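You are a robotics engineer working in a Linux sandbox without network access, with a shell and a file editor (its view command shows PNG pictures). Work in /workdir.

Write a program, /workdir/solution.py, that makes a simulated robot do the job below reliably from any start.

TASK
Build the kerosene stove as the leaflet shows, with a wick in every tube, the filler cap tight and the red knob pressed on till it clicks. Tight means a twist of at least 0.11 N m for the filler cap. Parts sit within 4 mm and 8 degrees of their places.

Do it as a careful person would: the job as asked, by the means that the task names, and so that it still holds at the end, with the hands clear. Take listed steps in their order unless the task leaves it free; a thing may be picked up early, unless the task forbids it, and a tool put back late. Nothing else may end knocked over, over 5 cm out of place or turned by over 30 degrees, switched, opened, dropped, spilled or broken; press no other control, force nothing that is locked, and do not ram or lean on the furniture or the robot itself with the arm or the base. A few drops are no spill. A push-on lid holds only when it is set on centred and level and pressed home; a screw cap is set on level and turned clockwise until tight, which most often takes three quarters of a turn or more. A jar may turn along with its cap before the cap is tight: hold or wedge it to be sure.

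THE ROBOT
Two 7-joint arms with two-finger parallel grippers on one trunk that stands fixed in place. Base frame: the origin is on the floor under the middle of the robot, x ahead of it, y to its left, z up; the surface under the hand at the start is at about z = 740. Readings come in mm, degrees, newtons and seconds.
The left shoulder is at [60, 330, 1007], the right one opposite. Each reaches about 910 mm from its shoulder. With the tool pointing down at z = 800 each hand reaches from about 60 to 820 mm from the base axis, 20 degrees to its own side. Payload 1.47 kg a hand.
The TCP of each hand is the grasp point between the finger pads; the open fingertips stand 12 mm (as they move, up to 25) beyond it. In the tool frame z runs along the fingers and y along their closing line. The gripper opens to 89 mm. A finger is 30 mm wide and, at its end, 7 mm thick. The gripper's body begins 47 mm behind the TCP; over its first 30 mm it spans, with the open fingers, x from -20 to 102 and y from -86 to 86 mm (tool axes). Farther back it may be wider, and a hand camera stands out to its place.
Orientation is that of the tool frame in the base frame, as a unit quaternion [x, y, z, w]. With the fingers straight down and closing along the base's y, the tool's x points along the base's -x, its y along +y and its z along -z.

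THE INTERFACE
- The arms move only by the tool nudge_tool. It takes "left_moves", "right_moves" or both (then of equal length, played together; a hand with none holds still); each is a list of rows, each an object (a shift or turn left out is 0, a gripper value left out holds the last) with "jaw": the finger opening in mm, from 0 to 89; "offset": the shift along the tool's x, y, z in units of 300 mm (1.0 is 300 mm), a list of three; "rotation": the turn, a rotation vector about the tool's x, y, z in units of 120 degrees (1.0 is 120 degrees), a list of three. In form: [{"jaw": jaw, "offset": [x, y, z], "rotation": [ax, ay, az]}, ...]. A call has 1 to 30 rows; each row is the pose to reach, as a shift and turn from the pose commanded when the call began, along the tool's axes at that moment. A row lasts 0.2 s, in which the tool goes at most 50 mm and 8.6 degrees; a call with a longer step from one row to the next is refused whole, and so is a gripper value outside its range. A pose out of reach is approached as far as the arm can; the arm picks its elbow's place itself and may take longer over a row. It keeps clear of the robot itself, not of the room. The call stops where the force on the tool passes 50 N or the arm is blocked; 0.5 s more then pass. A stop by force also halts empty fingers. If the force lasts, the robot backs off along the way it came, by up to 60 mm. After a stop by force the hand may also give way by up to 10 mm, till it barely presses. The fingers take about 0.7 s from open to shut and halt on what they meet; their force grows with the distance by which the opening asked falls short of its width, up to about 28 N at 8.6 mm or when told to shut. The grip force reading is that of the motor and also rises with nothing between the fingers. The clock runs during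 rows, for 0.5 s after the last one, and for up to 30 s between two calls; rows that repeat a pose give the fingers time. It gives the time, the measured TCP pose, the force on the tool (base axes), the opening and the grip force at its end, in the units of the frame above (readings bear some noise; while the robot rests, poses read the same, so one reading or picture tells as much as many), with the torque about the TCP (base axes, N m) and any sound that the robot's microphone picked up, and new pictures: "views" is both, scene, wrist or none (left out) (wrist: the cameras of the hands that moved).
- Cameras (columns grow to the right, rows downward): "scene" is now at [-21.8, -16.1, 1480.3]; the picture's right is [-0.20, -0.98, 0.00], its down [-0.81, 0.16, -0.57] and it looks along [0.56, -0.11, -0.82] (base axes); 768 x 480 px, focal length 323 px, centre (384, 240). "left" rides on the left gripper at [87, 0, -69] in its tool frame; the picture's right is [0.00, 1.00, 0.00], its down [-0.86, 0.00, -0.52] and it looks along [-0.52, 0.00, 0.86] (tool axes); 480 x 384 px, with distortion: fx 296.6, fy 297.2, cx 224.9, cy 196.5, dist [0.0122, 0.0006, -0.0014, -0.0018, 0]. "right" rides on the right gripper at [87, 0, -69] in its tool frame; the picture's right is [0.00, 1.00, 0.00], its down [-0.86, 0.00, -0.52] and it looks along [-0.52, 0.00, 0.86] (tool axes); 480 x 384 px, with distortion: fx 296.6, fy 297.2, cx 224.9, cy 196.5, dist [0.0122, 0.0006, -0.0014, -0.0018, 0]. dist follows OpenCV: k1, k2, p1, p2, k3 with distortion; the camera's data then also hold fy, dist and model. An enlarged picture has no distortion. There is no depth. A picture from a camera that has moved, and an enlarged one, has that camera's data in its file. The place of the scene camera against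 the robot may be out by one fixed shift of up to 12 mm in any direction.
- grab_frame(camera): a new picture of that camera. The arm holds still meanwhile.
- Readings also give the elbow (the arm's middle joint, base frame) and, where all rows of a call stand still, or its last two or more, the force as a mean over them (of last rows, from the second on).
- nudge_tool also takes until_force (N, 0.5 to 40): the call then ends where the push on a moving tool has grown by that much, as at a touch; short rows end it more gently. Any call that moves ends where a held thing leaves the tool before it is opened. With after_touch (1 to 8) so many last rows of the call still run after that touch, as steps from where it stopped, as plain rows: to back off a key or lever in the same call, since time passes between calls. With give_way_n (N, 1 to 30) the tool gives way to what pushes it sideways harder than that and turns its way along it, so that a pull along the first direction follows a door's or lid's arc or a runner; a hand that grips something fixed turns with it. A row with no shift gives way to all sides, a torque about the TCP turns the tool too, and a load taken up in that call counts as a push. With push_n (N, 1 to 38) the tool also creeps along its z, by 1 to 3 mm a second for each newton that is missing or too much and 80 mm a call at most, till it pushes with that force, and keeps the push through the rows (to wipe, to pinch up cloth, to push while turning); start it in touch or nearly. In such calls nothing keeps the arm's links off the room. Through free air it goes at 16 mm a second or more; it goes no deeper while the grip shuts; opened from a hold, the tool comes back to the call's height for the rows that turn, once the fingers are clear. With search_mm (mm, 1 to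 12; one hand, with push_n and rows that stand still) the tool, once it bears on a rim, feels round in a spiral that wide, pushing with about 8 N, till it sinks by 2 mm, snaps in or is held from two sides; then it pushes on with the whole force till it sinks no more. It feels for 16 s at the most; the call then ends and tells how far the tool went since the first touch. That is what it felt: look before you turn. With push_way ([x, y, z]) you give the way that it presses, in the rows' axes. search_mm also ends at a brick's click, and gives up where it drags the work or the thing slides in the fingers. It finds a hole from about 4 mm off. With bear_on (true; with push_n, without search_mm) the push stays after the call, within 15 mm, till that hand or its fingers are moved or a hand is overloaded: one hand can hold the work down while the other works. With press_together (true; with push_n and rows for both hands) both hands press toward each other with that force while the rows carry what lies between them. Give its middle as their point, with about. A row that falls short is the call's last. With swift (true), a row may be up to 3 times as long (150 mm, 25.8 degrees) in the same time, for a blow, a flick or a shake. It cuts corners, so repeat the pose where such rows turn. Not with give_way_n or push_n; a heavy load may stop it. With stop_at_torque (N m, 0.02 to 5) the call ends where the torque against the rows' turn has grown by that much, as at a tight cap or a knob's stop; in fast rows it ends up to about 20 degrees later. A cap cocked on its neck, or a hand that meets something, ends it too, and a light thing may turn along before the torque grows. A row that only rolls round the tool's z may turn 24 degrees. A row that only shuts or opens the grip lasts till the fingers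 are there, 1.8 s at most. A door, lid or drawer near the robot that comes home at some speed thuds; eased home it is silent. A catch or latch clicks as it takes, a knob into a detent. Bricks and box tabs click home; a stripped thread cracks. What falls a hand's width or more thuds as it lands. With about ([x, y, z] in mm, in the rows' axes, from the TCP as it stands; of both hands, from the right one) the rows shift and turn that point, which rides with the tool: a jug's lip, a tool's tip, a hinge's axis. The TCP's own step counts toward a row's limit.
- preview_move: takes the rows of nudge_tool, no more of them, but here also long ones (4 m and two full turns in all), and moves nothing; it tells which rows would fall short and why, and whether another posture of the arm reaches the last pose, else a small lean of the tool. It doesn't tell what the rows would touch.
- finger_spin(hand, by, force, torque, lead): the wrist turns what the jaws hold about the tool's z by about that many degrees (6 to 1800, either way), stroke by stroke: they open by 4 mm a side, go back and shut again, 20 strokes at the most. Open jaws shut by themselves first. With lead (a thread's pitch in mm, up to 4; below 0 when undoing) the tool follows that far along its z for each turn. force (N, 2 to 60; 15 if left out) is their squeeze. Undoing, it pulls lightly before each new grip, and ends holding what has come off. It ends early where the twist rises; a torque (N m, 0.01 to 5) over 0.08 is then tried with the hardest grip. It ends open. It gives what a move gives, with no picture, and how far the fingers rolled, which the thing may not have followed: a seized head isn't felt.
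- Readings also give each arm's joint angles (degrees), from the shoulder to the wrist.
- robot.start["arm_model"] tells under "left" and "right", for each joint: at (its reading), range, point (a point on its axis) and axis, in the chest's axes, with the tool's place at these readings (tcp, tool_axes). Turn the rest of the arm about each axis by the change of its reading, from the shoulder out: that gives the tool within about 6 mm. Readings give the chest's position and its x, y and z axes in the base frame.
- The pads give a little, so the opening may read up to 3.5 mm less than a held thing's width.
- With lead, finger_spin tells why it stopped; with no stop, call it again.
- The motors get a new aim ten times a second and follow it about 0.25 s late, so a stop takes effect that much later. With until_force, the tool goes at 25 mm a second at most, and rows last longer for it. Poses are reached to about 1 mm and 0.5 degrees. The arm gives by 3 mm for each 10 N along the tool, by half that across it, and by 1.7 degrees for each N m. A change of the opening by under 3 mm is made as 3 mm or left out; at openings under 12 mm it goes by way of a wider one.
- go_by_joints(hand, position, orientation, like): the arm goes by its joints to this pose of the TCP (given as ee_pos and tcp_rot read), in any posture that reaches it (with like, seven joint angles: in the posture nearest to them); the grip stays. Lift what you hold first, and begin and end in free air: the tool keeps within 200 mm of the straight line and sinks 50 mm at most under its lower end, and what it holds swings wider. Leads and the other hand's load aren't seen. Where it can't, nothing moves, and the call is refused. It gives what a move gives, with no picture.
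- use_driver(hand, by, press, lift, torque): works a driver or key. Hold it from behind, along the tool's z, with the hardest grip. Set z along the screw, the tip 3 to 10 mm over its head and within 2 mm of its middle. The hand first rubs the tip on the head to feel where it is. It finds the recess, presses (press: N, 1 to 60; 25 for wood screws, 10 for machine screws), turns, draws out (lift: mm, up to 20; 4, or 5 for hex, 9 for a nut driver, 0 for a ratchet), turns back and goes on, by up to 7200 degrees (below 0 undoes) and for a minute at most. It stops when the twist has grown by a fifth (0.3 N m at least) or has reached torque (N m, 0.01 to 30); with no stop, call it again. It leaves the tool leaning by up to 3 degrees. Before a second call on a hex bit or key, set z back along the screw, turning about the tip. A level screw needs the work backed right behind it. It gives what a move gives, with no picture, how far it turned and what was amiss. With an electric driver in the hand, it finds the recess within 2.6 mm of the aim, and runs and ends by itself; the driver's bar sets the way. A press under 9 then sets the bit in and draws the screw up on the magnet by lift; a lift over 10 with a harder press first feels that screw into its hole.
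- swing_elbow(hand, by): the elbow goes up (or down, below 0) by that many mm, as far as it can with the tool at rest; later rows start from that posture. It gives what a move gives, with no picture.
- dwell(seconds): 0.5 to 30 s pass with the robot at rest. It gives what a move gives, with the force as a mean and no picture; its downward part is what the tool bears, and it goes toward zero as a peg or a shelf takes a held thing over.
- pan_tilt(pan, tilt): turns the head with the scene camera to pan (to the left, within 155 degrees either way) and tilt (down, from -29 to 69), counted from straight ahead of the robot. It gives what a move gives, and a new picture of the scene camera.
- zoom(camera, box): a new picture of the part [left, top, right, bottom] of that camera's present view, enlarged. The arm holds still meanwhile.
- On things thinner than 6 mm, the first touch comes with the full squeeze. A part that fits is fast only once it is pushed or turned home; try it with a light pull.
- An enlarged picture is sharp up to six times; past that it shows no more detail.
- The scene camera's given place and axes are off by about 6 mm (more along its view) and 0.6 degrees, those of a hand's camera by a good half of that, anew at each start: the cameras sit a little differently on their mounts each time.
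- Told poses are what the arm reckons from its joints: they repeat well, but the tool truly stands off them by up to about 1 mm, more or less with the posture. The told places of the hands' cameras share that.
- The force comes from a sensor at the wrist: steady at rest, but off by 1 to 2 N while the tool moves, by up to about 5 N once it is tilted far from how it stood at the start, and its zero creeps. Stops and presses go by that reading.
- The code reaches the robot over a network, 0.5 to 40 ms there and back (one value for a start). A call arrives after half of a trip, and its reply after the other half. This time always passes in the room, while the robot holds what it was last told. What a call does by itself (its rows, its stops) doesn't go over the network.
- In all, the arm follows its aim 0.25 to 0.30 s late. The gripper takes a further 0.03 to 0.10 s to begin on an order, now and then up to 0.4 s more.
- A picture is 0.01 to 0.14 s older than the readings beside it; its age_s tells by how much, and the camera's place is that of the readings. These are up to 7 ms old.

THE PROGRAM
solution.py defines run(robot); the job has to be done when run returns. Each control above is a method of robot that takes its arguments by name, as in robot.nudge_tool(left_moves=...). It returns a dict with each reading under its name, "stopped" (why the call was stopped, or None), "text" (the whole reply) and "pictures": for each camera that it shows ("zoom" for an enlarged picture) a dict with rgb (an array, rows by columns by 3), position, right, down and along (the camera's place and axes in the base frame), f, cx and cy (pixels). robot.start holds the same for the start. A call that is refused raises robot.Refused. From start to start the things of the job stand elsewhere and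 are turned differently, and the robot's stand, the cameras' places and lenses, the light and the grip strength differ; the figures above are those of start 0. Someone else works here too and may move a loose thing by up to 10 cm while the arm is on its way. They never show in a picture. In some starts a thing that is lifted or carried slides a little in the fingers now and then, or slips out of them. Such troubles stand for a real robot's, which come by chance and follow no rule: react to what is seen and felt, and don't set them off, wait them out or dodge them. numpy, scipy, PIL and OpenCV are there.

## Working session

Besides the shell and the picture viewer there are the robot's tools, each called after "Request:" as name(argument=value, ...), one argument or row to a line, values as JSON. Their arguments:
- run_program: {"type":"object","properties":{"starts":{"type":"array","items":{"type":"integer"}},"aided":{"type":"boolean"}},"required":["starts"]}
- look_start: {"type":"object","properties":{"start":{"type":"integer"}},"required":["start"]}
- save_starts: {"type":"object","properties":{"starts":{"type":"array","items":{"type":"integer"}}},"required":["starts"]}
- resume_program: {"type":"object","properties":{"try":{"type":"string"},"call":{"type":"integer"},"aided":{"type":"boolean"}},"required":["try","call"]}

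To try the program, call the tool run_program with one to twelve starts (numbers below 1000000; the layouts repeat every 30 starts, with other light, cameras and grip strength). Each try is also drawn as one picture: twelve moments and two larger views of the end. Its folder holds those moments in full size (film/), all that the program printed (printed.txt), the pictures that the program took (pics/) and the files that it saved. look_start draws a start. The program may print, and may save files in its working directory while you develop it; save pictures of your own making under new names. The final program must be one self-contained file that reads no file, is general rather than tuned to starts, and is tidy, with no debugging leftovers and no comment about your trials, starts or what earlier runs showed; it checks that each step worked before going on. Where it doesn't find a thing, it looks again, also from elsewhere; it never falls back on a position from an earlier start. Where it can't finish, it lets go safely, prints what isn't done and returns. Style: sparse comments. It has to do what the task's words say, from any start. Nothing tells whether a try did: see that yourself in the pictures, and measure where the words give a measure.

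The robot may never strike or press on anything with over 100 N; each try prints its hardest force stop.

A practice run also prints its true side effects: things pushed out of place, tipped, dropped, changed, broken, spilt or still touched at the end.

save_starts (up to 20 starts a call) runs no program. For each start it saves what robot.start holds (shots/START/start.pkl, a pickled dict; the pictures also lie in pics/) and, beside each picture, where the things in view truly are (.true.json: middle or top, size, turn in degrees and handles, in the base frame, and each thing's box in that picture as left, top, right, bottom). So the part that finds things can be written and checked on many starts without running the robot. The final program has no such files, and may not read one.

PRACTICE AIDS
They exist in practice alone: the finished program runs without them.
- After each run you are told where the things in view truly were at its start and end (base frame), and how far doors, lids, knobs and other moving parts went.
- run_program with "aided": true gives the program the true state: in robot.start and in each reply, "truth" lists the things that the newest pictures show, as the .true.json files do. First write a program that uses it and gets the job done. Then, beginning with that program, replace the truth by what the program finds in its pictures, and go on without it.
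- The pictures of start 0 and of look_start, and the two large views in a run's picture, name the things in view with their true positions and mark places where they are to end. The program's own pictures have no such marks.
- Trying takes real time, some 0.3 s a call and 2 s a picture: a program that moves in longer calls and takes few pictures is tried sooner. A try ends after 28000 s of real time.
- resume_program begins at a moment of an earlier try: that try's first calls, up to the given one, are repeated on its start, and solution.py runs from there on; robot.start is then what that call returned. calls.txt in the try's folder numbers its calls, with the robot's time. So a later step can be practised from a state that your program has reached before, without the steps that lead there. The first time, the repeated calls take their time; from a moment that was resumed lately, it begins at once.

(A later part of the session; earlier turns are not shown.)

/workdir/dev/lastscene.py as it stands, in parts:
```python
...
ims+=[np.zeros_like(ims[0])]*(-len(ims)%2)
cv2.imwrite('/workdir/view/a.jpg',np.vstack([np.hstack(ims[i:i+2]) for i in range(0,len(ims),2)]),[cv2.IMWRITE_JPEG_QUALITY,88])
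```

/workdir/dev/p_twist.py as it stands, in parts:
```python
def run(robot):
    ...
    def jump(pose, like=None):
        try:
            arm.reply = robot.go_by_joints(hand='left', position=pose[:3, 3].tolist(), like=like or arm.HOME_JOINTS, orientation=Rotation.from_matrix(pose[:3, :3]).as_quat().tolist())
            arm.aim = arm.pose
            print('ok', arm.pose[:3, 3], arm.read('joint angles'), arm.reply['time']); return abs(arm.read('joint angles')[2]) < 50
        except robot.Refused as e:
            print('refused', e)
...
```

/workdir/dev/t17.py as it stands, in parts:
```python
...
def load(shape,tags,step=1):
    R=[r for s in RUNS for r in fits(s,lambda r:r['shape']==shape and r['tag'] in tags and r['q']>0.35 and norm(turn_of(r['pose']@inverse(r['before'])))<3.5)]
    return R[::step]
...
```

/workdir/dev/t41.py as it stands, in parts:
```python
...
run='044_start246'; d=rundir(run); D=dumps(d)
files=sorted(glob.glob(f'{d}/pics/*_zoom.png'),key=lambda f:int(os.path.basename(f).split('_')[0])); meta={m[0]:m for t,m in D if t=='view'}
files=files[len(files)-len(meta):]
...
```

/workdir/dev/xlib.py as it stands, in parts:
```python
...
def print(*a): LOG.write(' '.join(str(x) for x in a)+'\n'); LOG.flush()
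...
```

```bash
cd /workdir; cat > dev/spot.py <<'E'
"""python3 dev/spot.py RUN x y z radius first last : crops of a point from the zoom pictures of a run"""
import sys,glob,os,json,cv2,numpy as np
d=sorted(glob.glob(f'/workdir/runs/{sys.argv[1]}*'))[-1]
p=np.array(list(map(float,sys.argv[2:5]))); r=float(sys.argv[5]); a,b=int(sys.argv[6]),int(sys.argv[7])
n=int(sys.argv[8]) if len(sys.argv)>8 else 24
out=[]
for f in sorted(glob.glob(d+'/pics/*_zoom.png'),key=lambda f:int(os.path.basename(f).split('_')[0])):
    k=int(os.path.basename(f).split('_')[0])
    if not a<=k<=b: continue
    j=json.load(open(f[:-4]+'.json')); q=p-j['position']; z=q@j['along']
    if z<30: continue
    u,v=j['f']*(q@j['right'])/z+j['cx'], j['f']*(q@j['down'])/z+j['cy']
    im=cv2.imread(f)
    if not(10<u<im.shape[1]-10 and 10<v<im.shape[0]-10): continue
    h=int(r*j['f']/z)
    c=cv2.resize(cv2.getRectSubPix(((im/255)**.75*255).astype(np.uint8),(2*h,2*h),(u,v)),(200,200),interpolation=cv2.INTER_CUBIC)
    cv2.putText(c,f'{k} s{j["f"]/z:.1f}',(2,12),0,.45,(0,255,255),1)
    out.append((j['f']/z,k,c))
out=sorted(sorted(out,key=lambda o:-o[0])[:n],key=lambda o:o[1])
ims=[o[2] for o in out]
while len(ims)%6: ims.append(np.zeros((200,200,3),np.uint8))
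cv2.imwrite('/workdir/view/a.jpg',np.vstack([np.hstack(ims[i:i+6]) for i in range(0,len(ims),6)]))
print(len(out))
E
python3 dev/spot.py 047_start256 473 110 776 55 250 1100 24
```

```text
24
```

View /workdir/view/a.jpg

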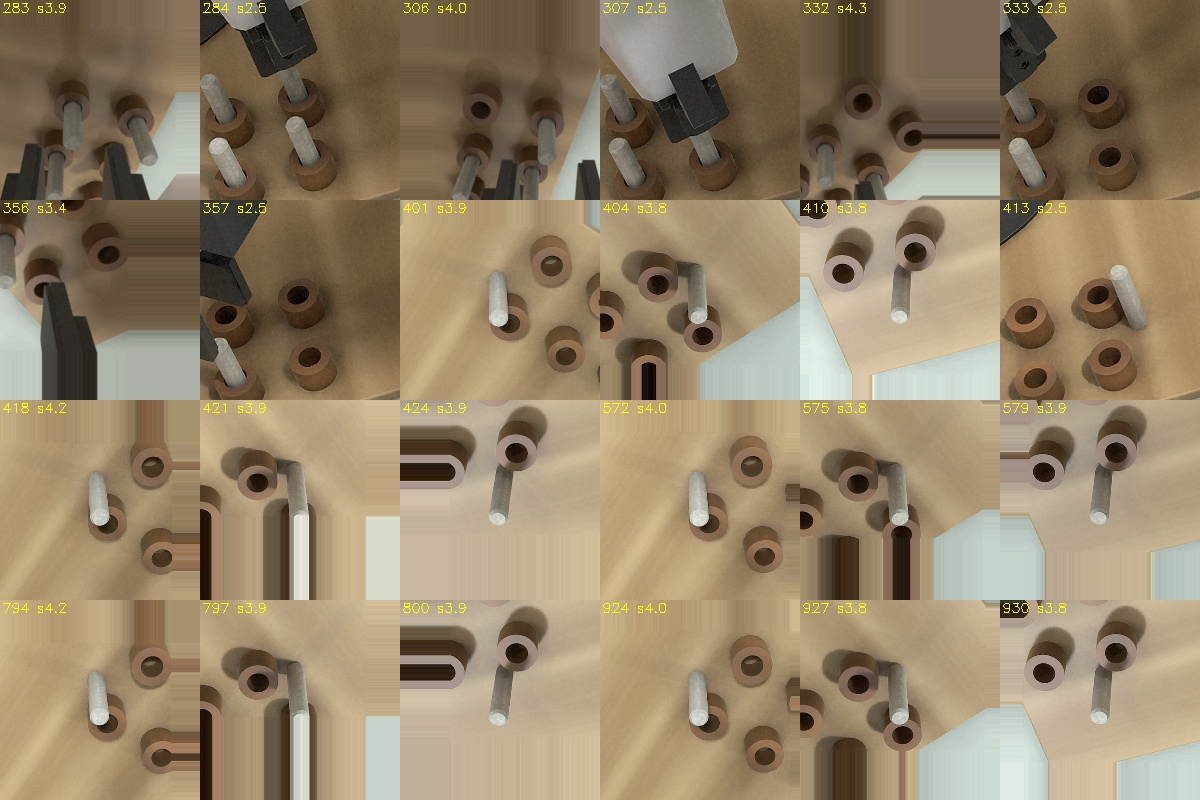

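```bash
cd /workdir; cat src/20_vision.py; cat src/05_dev.py
```

```text
# ---------------------------------------------------------------- pictures

GRAIN_UNIT = 10000


def told_pose(picture):
    pose = shift(*picture['position'])
    axes = np.column_stack([picture['right'], picture['down'], picture['along']])
    pose[:3, :3] = Rotation.from_matrix(axes).as_matrix()
    return pose


def grain_of(image, sigma):
    """Edge direction as a doubled angle, near length 1 close to a clear edge."""
    gx, gy = (cv2.Sobel(image, cv2.CV_32F, *way, scale=sigma / 8) for way in ((1, 0), (0, 1)))
    xx, yy, xy = (gx * gx).sum(2), (gy * gy).sum(2), (gx * gy).sum(2)
    floor = 0.012 ** 2 + 2 * np.median((xx + yy)[::4, ::4])
    return np.dstack([xx - yy, 2 * xy]) / (xx + yy + floor)[..., None]


class Camera:
    def __init__(self, name, picture, arm=None):
        self.name, self.arm = name, arm
        self.mount = inverse(arm.pose) @ told_pose(picture) if arm else told_pose(picture)
        self.size = np.array(picture['rgb'].shape[1::-1])
        self.f, self.centre = picture['f'], np.array([picture['cx'], picture['cy']])
        self.doubt = np.array([2.5, 2.5, 5, 0.3, 0.3, 0.3] if arm else [9, 9, 14, 0.6, 0.6, 0.6])
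        self.error = np.eye(4)
        self.white = None

    def box(self, point, radius):
        """The part of the picture around a point; None if the point is out of sight."""
        local = carry(inverse(self.arm.pose @ self.mount if self.arm else self.mount), point)
        middle = local[:2] / max(local[2], 1) * self.f + self.centre
        if (middle < 0).any() or (middle > self.size).any():
            return None
        half = self.size / 2 * np.clip(2 * self.f * radius / local[2] / self.size[1], 1 / 6, 1)
        middle = np.clip(middle, half, self.size - half)
        return [int(round(edge)) for edge in np.r_[middle - half, middle + half]]


class View:
    """An undistorted picture, its camera and where the hands and the arms' links stood.
    Before is an earlier view from the same place."""

    def __init__(self, picture, camera, hands, links):
        self.camera, self.hands, self.links = camera, hands, links
        self.rgb = picture['rgb']
        self.size = np.array(self.rgb.shape[1::-1])
        self.f, self.centre = picture['f'], np.array([picture['cx'], picture['cy']]) - 0.5
        self.told = told_pose(picture)
        self.play = 0.002
        self.traits = {}
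        self.before = None

    @property
    def pose(self):
        return self.told @ self.camera.error

    @property
    def eye(self):
        return self.pose[:3, 3]

    def project(self, points):
        local = carry(inverse(self.pose), points)
        return local[..., :2] / np.maximum(local[..., 2:], 1) * self.f + self.centre

    def covers(self, pixels, margin=3):
        return ((pixels > margin) & (pixels < self.size - 1 - margin)).all(-1)

    def scale(self, point):
        """Pixels per mm."""
        return self.f / max(carry(inverse(self.pose), point)[2], 30)

    def edges_of(self, things):
        """A tree in which to look up the edge points of these things."""
        rows = [np.zeros((0, 4))]
        for thing in things:
            key = thing.shape, (inverse(self.pose) @ thing.pose).tobytes()
            if key not in self.traits:
                self.traits[key] = Outline(self, thing.shape, thing.pose, thing.pose, (), 2.0, 0).traits
            rows += [self.traits[key]] * bool(thing.shape.tubes)
        return cKDTree(np.vstack(rows))

    def unexplained(self, things, scale):
        """255 where neither the robot nor an edge of these things shows."""
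        mask = self.free.copy()
        for pixel in self.edges_of(things).data[:, :2].round().astype(int).tolist():
            cv2.circle(mask, pixel, round(1.5 + 1.5 * scale), 0, -1)
        return mask

    def robot_hides(self, points):
        eye = self.eye
        rays, links = (points - eye) / norm(points - eye)[:, None], self.links - eye
        along = np.maximum(rays @ links.T, 0)
        hidden = (norm(links) ** 2 - along ** 2 < LINK_RADIUS ** 2).any(1)
        return hidden | np.any([hand_hides(pose, width, points, eye) for pose, width in self.hands], 0)

    @functools.lru_cache(maxsize=6)
    def closed(self, holes):
        """The picture without dark dots of up to so many pixels."""
        return cv2.morphologyEx(self.rgb, cv2.MORPH_CLOSE, cv2.getStructuringElement(cv2.MORPH_ELLIPSE, (holes, holes)))

    @functools.lru_cache(maxsize=10)
    def blurred(self, sigma, holes=1):
        return cv2.GaussianBlur(np.sqrt(self.closed(holes).astype(np.float32) / 255), (0, 0), sigma)

    @functools.lru_cache(maxsize=40)
    def grain(self, sigma, holes):
        return np.int16(GRAIN_UNIT * grain_of(self.blurred(sigma, holes), sigma))

    def tones(self):
        """Redness, yellowness and lightness, in logarithms."""
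        logs = 2 * np.log(self.blurred(1.0) + 0.03)
        return np.dstack([logs[..., 0] - logs[..., 1], logs[..., 1] - logs[..., 2], logs.max(2)]).astype(np.float16)

    def free(self):
        """255 where the robot is not in the way."""
        pixels = np.stack(np.meshgrid(*(np.arange(4, n, 8) for n in self.size)), -1)
        rays = np.dstack([(pixels - self.centre) / self.f, np.ones(pixels.shape[:2])])
        free = ~self.robot_hides(carry(self.pose, 900 * rays.reshape(-1, 3))).reshape(pixels.shape[:2])
        return cv2.resize(cv2.erode(np.uint8(free) * 255, None), self.rgb.shape[1::-1])

    def changed(self):
        """1 near what is new in the picture, apart from soft shadows."""
        old, new, patch = self.before.blurred(1.0), self.blurred(1.0), np.ones((5, 5))
        new = new - cv2.GaussianBlur(np.clip(new - old, -0.06, 0.06), (0, 0), 15)
        change = np.maximum(new - cv2.dilate(old, patch), cv2.erode(old, patch) - new).max(2)
        return cv2.dilate(np.clip(change * 60 - 0.7, 0, 1), patch)

    @functools.lru_cache(maxsize=60)
    def painted(self, paint):
        """How well each free pixel matches a paint, and how free it is."""
        low, high = np.float32(paint).T + np.float32(self.camera.white)
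        inside = np.minimum(self.tones - low, high - self.tones) / np.float32([0.1, 0.14, 0.3])
        return np.dstack([np.uint8(np.clip(inside + 0.5, 0, 1).prod(2) * self.free), self.free])


def sample(image, pixels):
    """Values of a map at a (rows, columns, 2) array of pixels; 0 outside it."""
    pixels = np.asarray(pixels, np.float32)
    return np.concatenate([cv2.remap(image, pixels[i:i + 30000], None, cv2.INTER_LINEAR)
                           for i in range(0, len(pixels), 30000)])


def agreement(grain, pixels, tangents):
    """From -1 to 1: how well the picture's edges run along the tangents."""
    tx, ty = tangents[..., 0], tangents[..., 1]
    found = sample(grain, pixels) / np.float32(GRAIN_UNIT)
    return (found[..., 0] * (ty * ty - tx * tx) - found[..., 1] * 2 * tx * ty) / (tx * tx + ty * ty + 1e-12)


class Outline:
    """A shape's visible edge points in a view and how they follow small motions about given axes."""

    def __init__(self, view, shape, pose, axes, others, spacing, slip):
        self.view, eye = view, view.eye
        self.scale = view.scale(axes[:3, 3])
        points, tangents = shape.edges(carry(inverse(pose), eye), spacing / self.scale)
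        points, tangents = carry(pose, points), tangents @ pose[:3, :3].T
        self.holes = int(shape.holes * view.scale(points[points[:, 2].argmax()])) | 1 if len(points) else 1
        across = norm(np.cross(tangents, points - eye)) / norm(points - eye)
        shown = np.diff(np.floor(np.cumsum(np.minimum(1, 2 * across))), prepend=0) > 0
        shown &= view.covers(view.project(points))
        shown[shown] = ~view.robot_hides(points[shown])
        for other in others:
            shown[shown] = ~other.hides(points[shown], eye)
        self.points, self.count = points[shown], shown.sum()
        self.pixels = view.project(self.points) + slip * self.scale
        self.tangents = view.project(self.points + 0.1 * tangents[shown]) - view.project(self.points)
        self.normals = self.tangents[:, ::-1] * [1, -1] / (norm(self.tangents)[:, None] + 1e-12)
        self.flow = self.flow_about(axes)

    def flow_about(self, axes):
        ways, arm = axes[:3, :3].T, self.points - axes[:3, 3]
        moves = [way + 0 * arm for way in ways] + [np.cross(np.radians(way), arm) for way in ways]
        pixels = self.view.project(self.points)
        return np.stack([self.view.project(self.points + 0.01 * move) - pixels for move in moves], 2) * 100

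    @property
    def traits(self):
        """Place and direction of each point, as coordinates in which to compare outlines."""
        x, y = self.normals.T
        return np.c_[self.pixels, 4 * (x * x - y * y), 8 * x * y]

    def support(self, changes, tolerance):
        return self.agreements(changes, tolerance).sum(1)

    def agreements(self, changes=np.zeros((1, 6)), tolerance=1.5):
        pixels = self.pixels + np.einsum('nij,mj->mni', self.flow, changes, optimize=True)
        sigma = 2 ** (max(0, round(2 * np.log2(max(tolerance, 0.1) / 1.5))) / 2)
        return agreement(self.view.grain(sigma, self.holes), pixels, self.tangents.astype(np.float32))

    def offsets(self, width):
        """Distance along each normal to the likeliest edge, and a weight for it."""
        steps = np.arange(-width - 1, width + 1.1, 0.5)
        line = self.pixels[:, None] + steps[:, None] * self.normals[:, None]
        along = 1.3 * self.normals[:, None, ::-1] * [1, -1]
        profile = sum(sample(self.view.blurred(0.8, self.holes), line + k * along) for k in (-1, 0, 1)) / 3
        slope, steps = norm(profile[:, 2:] - profile[:, :-2]), steps[2:-2]
        before, here, after = slope[:, :-2], slope[:, 1:-1], slope[:, 2:]
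        peaks = here * (here >= before) * (here >= after)
        best = (np.sqrt(peaks) * np.exp(-(steps / width) ** 2)).argmax(1)
        a, b, c, peak = (rows[np.arange(self.count), best] for rows in (before, here, after, peaks))
        offset = steps[best] + 0.5 * np.clip(0.5 * (a - c) / (a - 2 * b + c - 1e-9), -1, 1)
        return offset, (peak > 0.01) * peak / (peak + 0.03)


class Fit:
    """Finds a shape's pose in views. Motions count along and about the axes; doubt is their spread."""

    def __init__(self, shape, pose, axes, doubt, views, others=()):
        self.shape, self.start, self.axes, self.views, self.others = shape, pose, axes, views, others
        self.doubt = np.maximum(np.array(doubt, float), 1e-3)
        self.change = np.zeros(6)
        self.spread = self.doubt  #DEV
        self.slips = {view: np.zeros(2) for view in views}
        self.seen = 0

    @property
    def pose(self):
        return self.axes @ motion(self.change) @ inverse(self.axes) @ self.start

    def outlines(self, spacing=4.0):
        axes = self.axes @ shift(*self.change[:3])
        outlines = [Outline(view, self.shape, self.pose, axes, self.others, spacing, self.slips[view])
                    for view in self.views]
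        return [outline for outline in outlines if outline.count >= 6]

    def search(self, rounds=6, tries=500):
        """Narrows a cloud of guesses down on the best supported pose."""
        dice = np.random.default_rng(0)
        cover = np.diag(self.doubt ** 2)
        for _ in range(rounds):
            outlines = self.outlines(6.0)
            if not outlines:
                break
            changes = dice.multivariate_normal(np.zeros(6), cover, tries, method='eigh')
            changes[0] = score = 0
            for outline in outlines:
                across = np.einsum('ni,nij->nj', outline.normals, outline.flow)
                stray = np.sqrt(np.mean((across @ cover * across).sum(1)))
                score = score + outline.support(changes, min(0.6 * stray, 12)) / np.sqrt(outline.count)
            score = score / sum(np.sqrt(outline.count) for outline in outlines)
            score -= 0.004 * (((self.change + changes) / self.doubt) ** 2).sum(1)
            best = changes[np.argsort(-score)[:tries // 25]]
            self.change = self.change + best[:5].mean(0)
            cover = 0.8 * np.cov(best.T) + 0.2 * cover
        return self

    def align(self):
        """Lets each view slip to where it fits best; refining then shares out what they differ by."""
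        for view in self.views:
            axes = shift(*self.axes[:3, 3] - view.eye) @ view.pose
            single = Fit(self.shape, self.pose, axes, [1.5, 1.5, 0, 0, 0, 0], [view], self.others)
            self.slips[view] = single.search(4, 200).change[:2]
        return self

    def refine(self, widths=(3, 2, 1.5, 1.5), calibrate=False):
        """Least squares on the nearest edges, with the cameras' mounting errors if asked."""
        cameras = list({view.camera.name: view.camera for view in self.views}.values()) if calibrate else []
        shared = 6 + 6 * len(cameras)
        for width in widths:
            outlines = self.outlines()
            rows, offsets, weights = [], [], []
            for i, outline in enumerate(outlines):
                row = np.zeros((outline.count, shared + 2 * len(outlines)))
                row[:, :6] = np.einsum('ni,nij->nj', outline.normals, outline.flow)
                if calibrate:
                    k = 6 + 6 * cameras.index(outline.view.camera)
                    row[:, k:k + 6] = -np.einsum('ni,nij->nj', outline.normals, outline.flow_about(outline.view.pose))
                row[:, shared + 2 * i:shared + 2 * i + 2] = outline.normals * outline.scale
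                offset, weight = outline.offsets(width)
                rows.append(row), offsets.append(offset), weights.append(weight)
            if not outlines:
                break
            rows, offsets, weights = np.vstack(rows), np.concatenate(offsets), np.concatenate(weights)
            so_far = np.concatenate([self.change] + [np.r_[c.error[:3, 3], turn_of(c.error)] for c in cameras]
                                    + [self.slips[outline.view] for outline in outlines])
            play = [[o.view.play * (100 + norm(o.view.eye - self.axes[:3, 3]))] * 2 for o in outlines]
            prior = np.concatenate([self.doubt] + [c.doubt for c in cameras] + play) ** -2
            step = np.zeros(len(prior))
            for _ in range(5):
                robust = weights / (1 + ((offsets - rows @ step) / (width / 3)) ** 2)
                normal = rows.T * robust @ rows + np.diag(prior)
                step = np.linalg.solve(normal, rows.T @ (robust * offsets) - prior * so_far)
            self.change = self.change + step[:6]
            self.spread = np.sqrt(np.diag(np.linalg.inv(normal))[:6])  #DEV
            for outline, slip in zip(outlines, step[shared:].reshape(-1, 2)):
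                self.slips[outline.view] += slip
            for i, camera in enumerate(cameras):
                camera.error = camera.error @ motion(step[6 + 6 * i:12 + 6 * i])
        return self

    def evidence(self, spacing=4.0):
        """For each view the edge points that no other thing accounts for, and the support for them."""
        for outline in self.outlines(spacing):
            own = outline.view.edges_of(self.others).query(outline.traits, distance_upper_bound=3)[0] > 3
            yield outline.view, outline.pixels[own], outline.agreements()[0, own]

    def quality(self, spacing=4.0):
        """Near 0 for a wrong pose, toward 1 for a right one."""
        support = np.concatenate([[]] + [support for *_, support in self.evidence(spacing)])
        self.seen = len(support)
        return float(support.sum() / (self.seen + 10))

    def weaker_side(self):
        """The quality on the worse side of the axis; low for a rod that is fitted to some single edge."""
        total = seen = 0
        for view, pixels, support in self.evidence():
            foot, top = view.project(carry(self.pose, np.outer([0, 50], UP)))
            left = (pixels - foot) @ ((top - foot)[::-1] * [1, -1]) > 0
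            total += len(support) * min((support[side].sum() + 1) / (side.sum() + 3) for side in (left, ~left))
            seen += len(support)
        return float(total / (seen + 1))


def balance(camera, views, middle):
    """Takes the colour of the table's top, the least red of the light ones, as the white from which paints count."""
    x, y = np.meshgrid(np.arange(-170, 171, 10.0), np.arange(-550, 551, 10.0))
    points = np.stack([x + middle[0], y + middle[1], 0 * x + TABLE], -1)
    tones = []
    for view in views:
        if view.camera is camera:
            pixels = view.project(points)
            tones.append(sample(np.float32(view.tones), pixels)[view.covers(pixels)])
    tones = np.vstack(tones)
    tones = tones[(np.abs(tones[:, 0] + 0.1) < 0.3) & (np.abs(tones[:, 1] - 0.1) < 0.4)]
    tones = tones[tones[:, 2] > np.percentile(tones[:, 2], 35)]
    camera.white = np.percentile(tones, 12, 0)
    for _ in range(4):
        camera.white = np.median(tones[np.abs(tones[:, 0] - camera.white[0]) < 0.05], 0)

import os  #DEV
VIEWS = [0]  #DEV
def note_view(view, picture):  #DEV
    VIEWS[0] += 1; view.number = VIEWS[0]  #DEV
    dump('view', (view.number, view.camera.name, view.hands, view.links))  #DEV
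def dump(tag, data):  #DEV
    if LOG:  #DEV
        with open('dump.pkl', 'ab') as f: pickle.dump((tag, data), f)  #DEV
def note_bench(bench, views, tag='bench'):  #DEV
    dump(tag, dict(views=[v.number for v in views], cameras={n: (c.error, c.white) for n, c in bench.cameras.items()}, tank=bench.tank.pose, boards=bench.boards,  #DEV
                   **{g: [(t.kind.name, t.pose, t.seat) if isinstance(t, Part) else ('leaflet' if t.shape is LEAFLET_BULK else 'holder', t.pose, None) for t in getattr(bench, g)] for g in ('loose', 'fitted', 'fixtures')}))  #DEV
def name_of(shape): return next((n for n, s in globals().items() if s is shape and n.isupper()), None)  #DEV
FITS = [0]  #DEV
def note_fit(tag, fit, before):  #DEV
    FITS[0] += 1; q = fit.quality(); ims = []  #DEV
    d = fit.pose @ inverse(before)  #DEV
    each = [(o.view.camera.name[0], int(o.count), round(float(o.support(np.zeros((1, 6)), 1.5)[0] / (o.count + 5)), 2)) for o in fit.outlines()]  #DEV
    log(f'  fit{FITS[0]} {tag} q {q:.2f}', each, 'at', fit.pose[:3, 3], 'd', fit.pose[:3, 3] - before[:3, 3], 'rot', turn_of(d).round(1), 'lean %.1f' % lean(fit.pose), 'sd', fit.spread[:5])  #DEV
    if tag != 'tank': dump('fit', dict(n=FITS[0], tag=tag, shape=name_of(fit.shape), start=fit.start, before=before, pose=fit.pose, axes=fit.axes, doubt=fit.doubt, q=q, views=[(v.number, v.pose, v.play) for v in fit.views], others=[(name_of(o.shape), o.pose) for o in fit.others]))  #DEV
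    if tag == 'tank' and q > 0.55: return  #DEV
    for o in fit.outlines(5.0):  #DEV
        im = ((o.view.rgb / 255) ** 0.75 * 255).astype(np.uint8)[..., ::-1].copy()  #DEV
        for p in o.pixels: cv2.circle(im, tuple(np.round(p).astype(int).tolist()), 1, (255, 0, 255), -1)  #DEV
        ims.append(cv2.resize(im, None, fx=384 / im.shape[0], fy=384 / im.shape[0], interpolation=cv2.INTER_AREA))  #DEV
    if ims: cv2.imwrite(f'fit{FITS[0]:03d}_{tag}.jpg', np.hstack(ims), [cv2.IMWRITE_JPEG_QUALITY, 80])  #DEV
```

```bash
cd /workdir; sed -n 1,400p src/60_build.py
```

```text
# ---------------------------------------------------------------- planning

ANGLES = np.arange(0, 360, 10)
STEEPEST = 62

# What pushes, as cost, roll, opening and offset of the hand: the back of the shut fingers, or the edge of one.
FINGER_BACKS = [(0.4 * abs(x), roll, 0, x, 0) for roll in (90, -90) for x in (0, 13, -13)]
FINGER_EDGES = [(10, 90 - 90 * edge, opening, 11 * edge, finger * (opening / 2 + 6.5))
                for edge, finger, opening in itertools.product((1, -1), (1, -1), (27, 60))]
PUSH_LEANS = [(0, 0)] + [polar(amount, toward) for amount in (15, 30) for toward in range(0, 360, 90)]


def tight_cost(gap, slack, tool, least_gap=1):
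    """How much a tool pose suffers from little room, little reach and its slant."""
    if gap < least_gap or slack < 3:
        return np.inf
    return 0.6 * max(0, 7 - gap) ** 2 + 0.25 * max(0, 45 - slack) + 0.175 * slant(tool)


def parting(grip):
    """The opening that lets go."""
    return max(12.0, grip.width + 7)


def withdrawn(kind, pose, grip, tool):
    """The tool drawn back from a grasp until the fingers are well clear of the part."""
    axis = pose[:3, 2] * np.sign(-pose[:3, 2] @ tool[:3, 2])
    way = axis if grip.offset or axis[2] > 0.9 else UP
    corners = carry(tool, [[x, 0, fingertip(grip.width)] for x in (-15.5, 15.5)])
    return shift(*way * ((carry(pose, kind.shape.cloud) @ way).max() - (corners @ way).min() + 22)) @ tool


@dataclass
class Plan:
    """Take is the tool in the frame of the part at pose. A stopover is a goal on the table instead of the seat."""
    cost: float
    arm: Arm
    pose: np.ndarray
    grip: Grip
    take: np.ndarray
    opening: float
    put: np.ndarray
    stopover: bool


class Planner:
    """Chooses hands and grasps for one part among the things on the bench."""

    def __init__(self, bench, part):
        self.bench, self.part, self.kind = bench, part, part.kind
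        self.least_gap, self.least_slack = (0, 3) if any(arm.load is part for arm in bench.arms) else (1, 13)
        self.obstacles = bench.obstacles(part)
        self.takings, self.puttings = {}, {}

    def taking(self, arm, pose, grip, take):
        """Cost and opening of a grasp."""
        tool, options = pose @ take, [(np.inf, 0)]
        if slant(tool) > STEEPEST or arm.slack(tool) < 3:
            return options[0]
        above = withdrawn(self.kind, pose, grip, tool)
        slack, floor = min(arm.slack(tool), arm.slack(above)), max(TABLE, self.kind.shape.lowest(pose))
        for spare, cost in (16, 0), (9, 5):
            opening = max(grip.width + spare, 12)
            cost += tight_cost(self.obstacles.gap(arm, tool, opening, floor), slack, tool)
            if (cost < min(options)[0] and hand_distance(take, opening, self.kind.shape.cloud) > 1
                    and self.obstacles.gap(arm, above, opening) > 3):
                options.append((cost, opening))
        return min(options)

    def putting(self, arm, grip, seat, tool, stopover=False):
        """Cost of a tool pose at the seat, and how far above it the part has to be let go."""
        kind, options = self.kind, [(np.inf, 0)]
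        hover = shift(z=45 if stopover else kind.hovers[0]) @ tool
        slack = min(arm.slack(tool), arm.slack(hover) + 10) if slant(tool) < STEEPEST else 0
        if slack < self.least_slack:
            return options[0]
        for rise in [0] if stopover else np.linspace(0, kind.guided - 2, 1 + int(kind.guided / 5)):
            gap = self.obstacles.gap(arm, shift(z=rise) @ tool, parting(grip))
            options.append((0.3 * rise + tight_cost(gap, slack, tool, self.least_gap), rise))
            if gap > 7:
                break
        cost, rise = min(options)
        if cost < np.inf and kind.radius < 20 and not stopover:
            eye = (hover @ self.bench.cameras[arm.name].mount)[:3, 3]
            foot = carry(seat, [kind.hovers[0] * UP])
            end_on = kind.slender and norm(eye[:2] - foot[0, :2]) < 25
            cost += 12 * any(part.hides(foot, eye)[0] for part in self.bench.fitted) + 8 * end_on
        return cost, rise

    def grasps(self, pose, goal):
        """Grasps, each at all angles about the axis, that are not too steep at either end; the least steep first."""
        kind, grasps = self.kind, []
        either_end = [np.eye(4), kind.flip] if lean(pose) > 45 else [np.eye(4)]
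        poses = [pose @ end for end in either_end[:1 + kind.reversible]]
        for pose, end, grip in itertools.product(poses, either_end[:1 + (kind.telltale is not None)], kind.grips):
            if 45 < lean(pose) < 135:
                end = end @ turn(z=np.angle((pose @ end)[2, :2] @ [1, 1j], deg=True))
            for tilt, side in itertools.product(grip.tilts, (1, -1) if grip.offset else (1,)):
                takes = [end @ turn(z=angle) @ grip.pose(tilt, side) for angle in ANGLES]
                slants = [min(slant(place @ take) for take in takes) for place in (pose, goal)]
                if max(slants) < STEEPEST:
                    grasps.append((grip.cost + 3 * (tilt < 0), 0.175 * sum(slants), pose, grip, takes))
        return sorted(grasps, key=lambda grasp: grasp[0] + grasp[1])

    def plans(self, start, goal, stopover=False, wanted=2):
        """Ways to take the part from one pose to another, the best first."""
        plans = []
        for (base, least, pose, grip, takes), arm in itertools.product(self.grasps(start, goal), self.bench.arms):
            base += 0.02 * max(0, 150 - arm.side * pose[1, 3])
            if sum(plan.cost < base + least for plan in plans) >= wanted:
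                continue
            key = arm, grip, (pose @ takes[0]).tobytes()
            if key not in self.takings:
                self.takings[key] = np.transpose([self.taking(arm, pose, grip, take) for take in takes])
            starts, openings = self.takings[key]
            if starts.min() == np.inf:
                continue
            key = arm, grip, (goal @ takes[0]).round(3).tobytes()
            if key not in self.puttings:
                self.puttings[key] = [self.putting(arm, grip, goal, goal @ take, stopover)[0] for take in takes]
            ends = self.puttings[key]
            here, there = (np.array([arm.winding(place @ take) for take in takes]) for place in (pose, goal))
            costs = (base + (starts + 0.01 * np.abs(here - arm.winding(arm.aim)))[:, None] + ends
                     + 0.03 * np.abs(here[:, None] - there))
            if self.kind.period:
                costs[(ANGLES[:, None] - ANGLES) % self.kind.period > 0] = np.inf
            i, j = np.unravel_index(costs.argmin(), costs.shape)
            if costs[i, j] < np.inf:
                plans.append(Plan(costs[i, j], arm, pose, grip, takes[i], openings[i], goal @ takes[j], stopover))
        return sorted(plans, key=lambda plan: plan.cost)

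    def stopovers(self, seat):
        """Ways to set the part down so that it can go on to the seat, or be stood up, or at least has more room."""
        kind, pose, others = self.kind, self.part.pose, []
        rests = [kind.rest()]
        if kind.may_lie and lean(pose) > 45:
            rests += [kind.rest(90, angle) for angle in range(0, 360, 45)]
        if kind.tumbles and lean(pose) > 130:
            rests.append(kind.rest(180))
        for spot in self.bench.clearings(self.part):
            plans = []
            for rest in rests:
                there = shift(*spot) @ rest
                for plan in self.plans(pose, there, True, 1)[:1]:
                    others.append((plan, spot, there))
                    for onward in self.plans(there, seat, False, 1)[:1]:
                        plans.append(replace(plan, cost=plan.cost + onward.cost))
            yield from sorted(plans, key=lambda plan: plan.cost)
        others.sort(key=lambda other: other[0].cost)
        for plan, spot, there in others:
            upright = shift(*spot) @ rests[0]
            if lean(there) > 45 and self.plans(upright, seat, False, 1) and self.plans(there, upright, True, 1):
                yield plan
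        yield from (plan for plan, spot, _ in others if norm(spot[:2] - self.part.middle[:2]) > 60)

    def choose(self, seat, shun):
        """The best plan that the arm can follow; after failures the first few come last."""
        plans = self.plans(self.part.pose, seat, False, 2 + shun)[:8]
        for plan in itertools.chain(plans[shun:], plans[:shun], self.stopovers(seat)):
            log(f'plan {self.kind.name} cost {plan.cost:.1f} {plan.arm.name} slant {slant(plan.pose @ plan.take):.0f} {slant(plan.put):.0f} wind {plan.arm.winding(plan.pose @ plan.take):.0f} {plan.arm.winding(plan.put):.0f} open {plan.opening:.0f} level {plan.grip.level} stopover {plan.stopover} cpu {time.process_time():.0f}')  #DEV
            tool = plan.pose @ plan.take
            self.bench.ready(plan.arm, tool, plan.put)
            hover = shift(z=45 if plan.stopover else self.kind.hovers[0]) @ plan.put
            way = self.bench.way(plan.arm, withdrawn(self.kind, plan.pose, plan.grip, tool), plan.opening)
            if way and plan.arm.can_follow(*way, tool, hover, plan.put):
                return plan
        return None

    def pushers(self, pose, angle, faces):
        """Cost, arm, pose and opening of a hand behind the part, to push it toward that angle."""
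        cloud, way, pushers = self.part.cloud, np.r_[polar(1, angle), 0], []
        middle = carry(pose, self.kind.height / 2 * UP)
        rear = shift(*(middle - way * ((middle - cloud) @ way).max())[:2], self.kind.shape.lowest(pose))
        for (x, y), face, behind, height in itertools.product(PUSH_LEANS, faces, (20, 10), (4, 7, 11)):
            cost, roll, opening, *spot = face
            tool = (rear @ shift(*height * UP - behind * way) @ turn(z=angle + roll) @ turn(x=x) @ tool_down(0, y)
                    @ shift(*spot, -fingertip(opening)))
            soon = hand_distance(shift(*behind * way) @ tool, opening, cloud)
            if hand_distance(tool, opening, cloud) > 2:
                cost += height + 0.2 * slant(tool) + 2 * max(soon + 4, 0) * bool(opening)
                pushers += [(cost + 15 * arm.crosses(tool), arm, tool, opening) for arm in self.bench.arms]
        return pushers

    def lanes(self):
        """The poses and directions in which a lying rod might slide out between two holders."""
        part = self.part
        holders = [thing.pose[:3, 3] for thing in self.bench.fixtures if thing.shape is self.kind.holder]
        for a, b in itertools.permutations(holders, 2):
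            across, off = (b - a) / norm(b - a), (part.middle - (a + b) / 2) * [1, 1, 0]
            if norm(b - a) < 50 and norm(off) < 22 and abs(off @ across) < 12 and abs(part.pose[:3, 2] @ across) < 0.75:
                angle = np.degrees(np.arctan2(across[0], -across[1]))
                yield shift(*(a + b) / 2 + off - across * (off @ across)) @ self.kind.rest(90, angle), angle

    def room(self, pose):
        """How free the part would lie, and how deep it would reach into something."""
        things, boards = self.obstacles.rooms(self.kind, pose)
        room = min(things[3], max(things[0] - 15, things[-1]), 75) + 1.5 * min(boards[3:].min(), 18)
        return room, max(0, -things.min(), -boards.min() - 5.5)

    def shove(self, pose, angle, faces):
        """Each hand's push toward that angle that frees the part most, as a pusher and its shift."""
        floor, farthest = self.kind.shape.lowest(pose), max(20, self.bench.outside(self.part.middle) + 5)
        pushers, (now, overlap), options = self.pushers(pose, angle, faces), self.room(pose), []
        for length in range(0, 190, 10):
            step, pushed = shift(*polar(length, angle)), shift(*polar(max(length - 10, 0), angle))
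            end, (room, clash) = carry(pushed, self.part.middle), self.room(pushed @ pose)
            beyond = self.bench.outside(end) - farthest
            if clash > overlap + 2 or beyond > 50:
                break
            pushers = [(cost, arm, tool, opening) for cost, arm, tool, opening in pushers
                       if min(arm.slack(step @ tool), arm.slack(shift(z=70) @ step @ tool)) > 10
                       and self.obstacles.gap(arm, step @ tool, opening, floor) > (1.2 if opening else 2.5)]
            if room > now + 8 and (beyond <= 0 or self.bench.on_bare_table(end)):
                options += [(cost + 0.1 * length + 0.5 * max(beyond, 0) - room, *pusher, step)
                            for cost, *pusher in pushers]
        return {option[1]: option for option in sorted(options, key=lambda option: -option[0])}.values()

    def shoves(self):
        """The ways to push the part free, the best first."""
        pose, lying = self.part.pose, lean(self.part.pose) > 45
        lengthwise = np.angle(pose[:2, 2] @ [1, 1j], deg=True)
        ways = [(pose, lengthwise + angle, FINGER_BACKS) for angle in range(0, 360, 90 if lying else 45)]
        if lying and self.kind.slender:
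            ways += [(*lane, FINGER_EDGES) for lane in [(pose, lengthwise), (pose, lengthwise + 180), *self.lanes()]]
        return sorted((shove for way in ways for shove in self.shove(*way)), key=lambda shove: shove[0])


# ---------------------------------------------------------------- assembling

STEPS = ('red knob', 'filler cap', 'wick', 'inner sleeve', 'flame spreader', 'outer sleeve', 'heat shield', 'leg',
         'pot ring')
CAP_GRIP = Grip(30, 0, 11)
CAP_ON, CAP_TIGHT = 67, 61.5
PECKS = ([(0, 0)] + [polar(1.3, angle) for angle in (0, 180, 60, 240, 120, 300)]
         + [polar(2.4, angle + half) for angle in (0, 30, 150, 60, 120, 90) for half in (0, 180)])
LEAD = 4.0
TWIST = 0.18


def held_fit(kind, arm, views, others):
    """A held part may have slid down in the fingers. It turns in them if it hangs by a wall or has met something;
    otherwise a swing counts only where the views show it beyond doubt."""
    axes, spin = shift(*carry(arm.pose, 17 * UP)) @ turn(z=heading(arm.pose)), 2 * bool(kind.period)
    taken, last = arm.pose @ arm.taken, arm.pose @ arm.hold
    close, wide = (([3, 2, 2.5, 2.5, 2, spin], [5, 3, 5, 5, 6, 2 * spin]) if arm.grip.offset
                   else ([2.2, 1.5, 1.0, 0.5, 0.8, 0], [3, 1.5, 4, 1, 6, 0]))
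    loose = bool(arm.grip.offset or arm.felt or isinstance(arm.grip, FlankGrip) or lean(inverse(taken) @ last) > 5)
    starts = [(shift(z=-slid) @ taken, close) for slid in range(0, 21, 5)] + [(last, close), (last, wide)] * loose
    fits = [Fit(kind.shape, start, axes, doubt, views, others).search().refine() for start, doubt in starts]

    def worth(fit):
        change = inverse(axes) @ fit.pose @ inverse(taken) @ axes
        odd = 0.007 * (np.r_[change[:3, 3], turn_of(change)] / np.maximum(wide if loose else close, 0.5)) ** 2
        if change[2, 3] < 0:
            odd[2] = min(odd[2], 0.13 if kind.slender else 0.06)
        unfelt = min(0.02 * abs(arm.pose[2, 3] - fit.pose[2, 3] - arm.felt), 0.2) if arm.felt else 0
        return fit.quality() - odd.sum() - unfelt

    log('  slides', [(round(f.quality(), 2), round(float(worth(f)), 2)) for f in fits])  #DEV
    best = max(fits, key=worth)
    if best.quality() > 0.65:
        return best
    starts = [axes @ shift(z=-slid) @ turn(y=angle) @ inverse(axes) for slid in (0, 8, 16) for angle in (0, 9, -9)]
    swung = max((Fit(kind.shape, start @ taken, axes, [2.5, 1.5, 4, 0.5, 4, 0], views, others).search().refine()
                 for start in starts), key=Fit.quality)
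    return swung if swung.quality() > max(0.7, best.quality() + 0.2) else best


class Builder:
    def __init__(self, robot):
        self.bench = Bench(robot)
        self.mishaps = Trouble, robot.Refused, ValueError
        self.part = None
        self.failures = self.searches = self.shoved = self.stuck = 0
        self.clicked = False

    # -- the order of things

    def build(self):
        for arm in self.bench.arms:
            with contextlib.suppress(*self.mishaps):
                arm.move(arm.within_reach(shift(z=max(0, 1130 - arm.aim[2, 3])) @ arm.aim))
                arm.untwist()
        self.persist(self.bench.get_bearings)
        for kind in (KINDS[name] for name in STEPS):
            while self.free_seats(kind):
                self.persist(functools.partial(self.mount, kind), kind)

    def persist(self, step, kind=None):
        """Does a step; after a mishap it gets clear, looks again and has another go."""
        self.part, self.searches, self.shoved, self.stuck = None, 0, 0, 0
        for self.failures in range(9):
            log(f'==== {kind and kind.name} go {self.failures} t {self.robot_time():.0f} cpu {time.process_time():.0f}')  #DEV
            try:
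                if self.failures:
                    self.recover(kind)
                return step()
            except self.mishaps as trouble:
                log('TROUBLE', trouble, '' if isinstance(trouble, Trouble) else __import__('traceback').format_exc())  #DEV
                print(f'Trying again: {trouble}.')
        raise Hopeless('it failed again and again')

    def get_clear(self, keep_load):
        for arm in self.bench.arms:
            if arm.aim[2, 3] < 1040:
                arm.feel(arm.within_reach(shift(z=55) @ arm.aim), 8, 12)
            if arm.load and not keep_load:
                self.put_aside(arm)
            if not arm.load and arm.width < 20:
                arm.jaws(30)

    def recover(self, kind):
        """Gets the hands clear and finds out where the part in work has got to."""
        bench, part = self.bench, self.part
        self.get_clear(keep_load=self.failures % 2)
        if kind is None:
            return
        bench.find_tank(bench.look_over_table())
        if any(arm.load for arm in bench.arms):
            return
        seat, spot = self.free_seats(kind)[0], part and part.middle
        point = carry(bench.tank.pose @ seat, kind.height / 2 * UP)
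        at_seat = part is not None and norm(spot[:2] - point[:2]) < 40
        if part in bench.loose and (at_seat or self.failures > 1):
            bench.loose.remove(part)
        if at_seat and self.seen_seated(part, seat, bench.look_round(point, 65 + 0.7 * kind.radius)):
            bench.loose.append(part)
        else:
            bench.survey([kind], spot)
            self.searches += bench.missing(kind) == len(self.free_seats(kind))
            if self.searches > 1:
                raise Hopeless(f'the {kind.name} is nowhere to be seen')

    def finish(self):
        """Lets go, clears the hands away and says what is left to do."""
        with contextlib.suppress(*self.mishaps):
            self.get_clear(keep_load=False)
        for arm in self.bench.arms:
            with contextlib.suppress(*self.mishaps):
                self.bench.park(arm)
        fitted = [part.kind.name for part in self.bench.fitted]
        undone = {name: KINDS[name].count - fitted.count(name) for name in STEPS}
        undone = [f'{count} x {name}' for name, count in undone.items() if count]
        print(f'Not done: {", ".join(undone)}.' if undone else 'The stove is built.')

    def seats(self, kind):
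        """Where the parts of a kind belong, in the tank's frame."""
        def fitted(name):
            return [part.seat for part in self.bench.fitted if part.kind.name == name]

        if kind.name == 'flame spreader':
            return [shift(*carry(fitted('inner sleeve')[0], 85 * UP)[:2], 148)]
        if kind.name == 'pot ring':
            tips = np.array([carry(seat, 130 * UP)[:2] for seat in fitted('leg')])
            middle = tips.mean(0)
            return [shift(*middle, 180) @ turn(z=np.angle((((tips - middle) @ [1, 1j]) ** 3).sum(), deg=True) / 3)]
        radius, angles, z = {
            'red knob': (RIM_CIRCLE, [0], 65), 'filler cap': (RIM_CIRCLE, [NECK_ANGLE], CAP_ON),
            'wick': (WICK_CIRCLE, TUBE_ANGLES, 71), 'inner sleeve': (0, [0], 71), 'outer sleeve': (0, [0], 63),
            'heat shield': (0, [0], 55), 'leg': (LEG_CIRCLE, SOCKET_ANGLES, 55)}[kind.name]
        return [shift(*polar(radius, angle), z) for angle in angles]

    def free_seats(self, kind):
        """The farthest first."""
        taken = [part.seat for part in self.bench.fitted if part.kind is kind]
        free = [seat for seat in self.seats(kind) if all(norm(seat[:2, 3] - other[:2, 3]) > 10 for other in taken)]
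        return sorted(free, key=lambda seat: -(self.bench.tank.pose @ seat)[0, 3])

    def mount(self, kind):
        """Fits one more part of a kind."""
        bench = self.bench
        placed = [part for part, seat in itertools.product(bench.loose, self.free_seats(kind))
                  if part.kind is kind and self.sits(part.pose, seat) and (self.clicked or kind.name != 'red knob')]
        self.part = part = placed[0] if placed else self.place(kind, self.free_seats(kind)[0])
        if kind.name == 'filler cap':
            self.tighten(part)
        part.seat = inverse(bench.tank.pose) @ part.pose
        bench.loose.remove(part)
        bench.fitted.append(part)

    def place(self, kind, seat):
        held = [arm for arm in self.bench.arms if arm.load]
        arm = held[0] if held else self.fetch(kind, self.bench.tank.pose @ seat)
        seat = self.deliver(arm, seat)
        if kind.name == 'red knob':
            self.press_home(arm)
        part = self.let_go(arm)
        self.check_seated(arm, part, seat)
        return part

    # -- picking up and setting aside

    def fetch(self, kind, seat):
        """Picks a part up so that it can go on its seat; gives the arm that holds it."""
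        for _ in range(7):
            parts = [part for part in self.bench.loose if part.kind is kind]
            if not parts:
                raise Trouble(f'no {kind.name} is to be seen')
```

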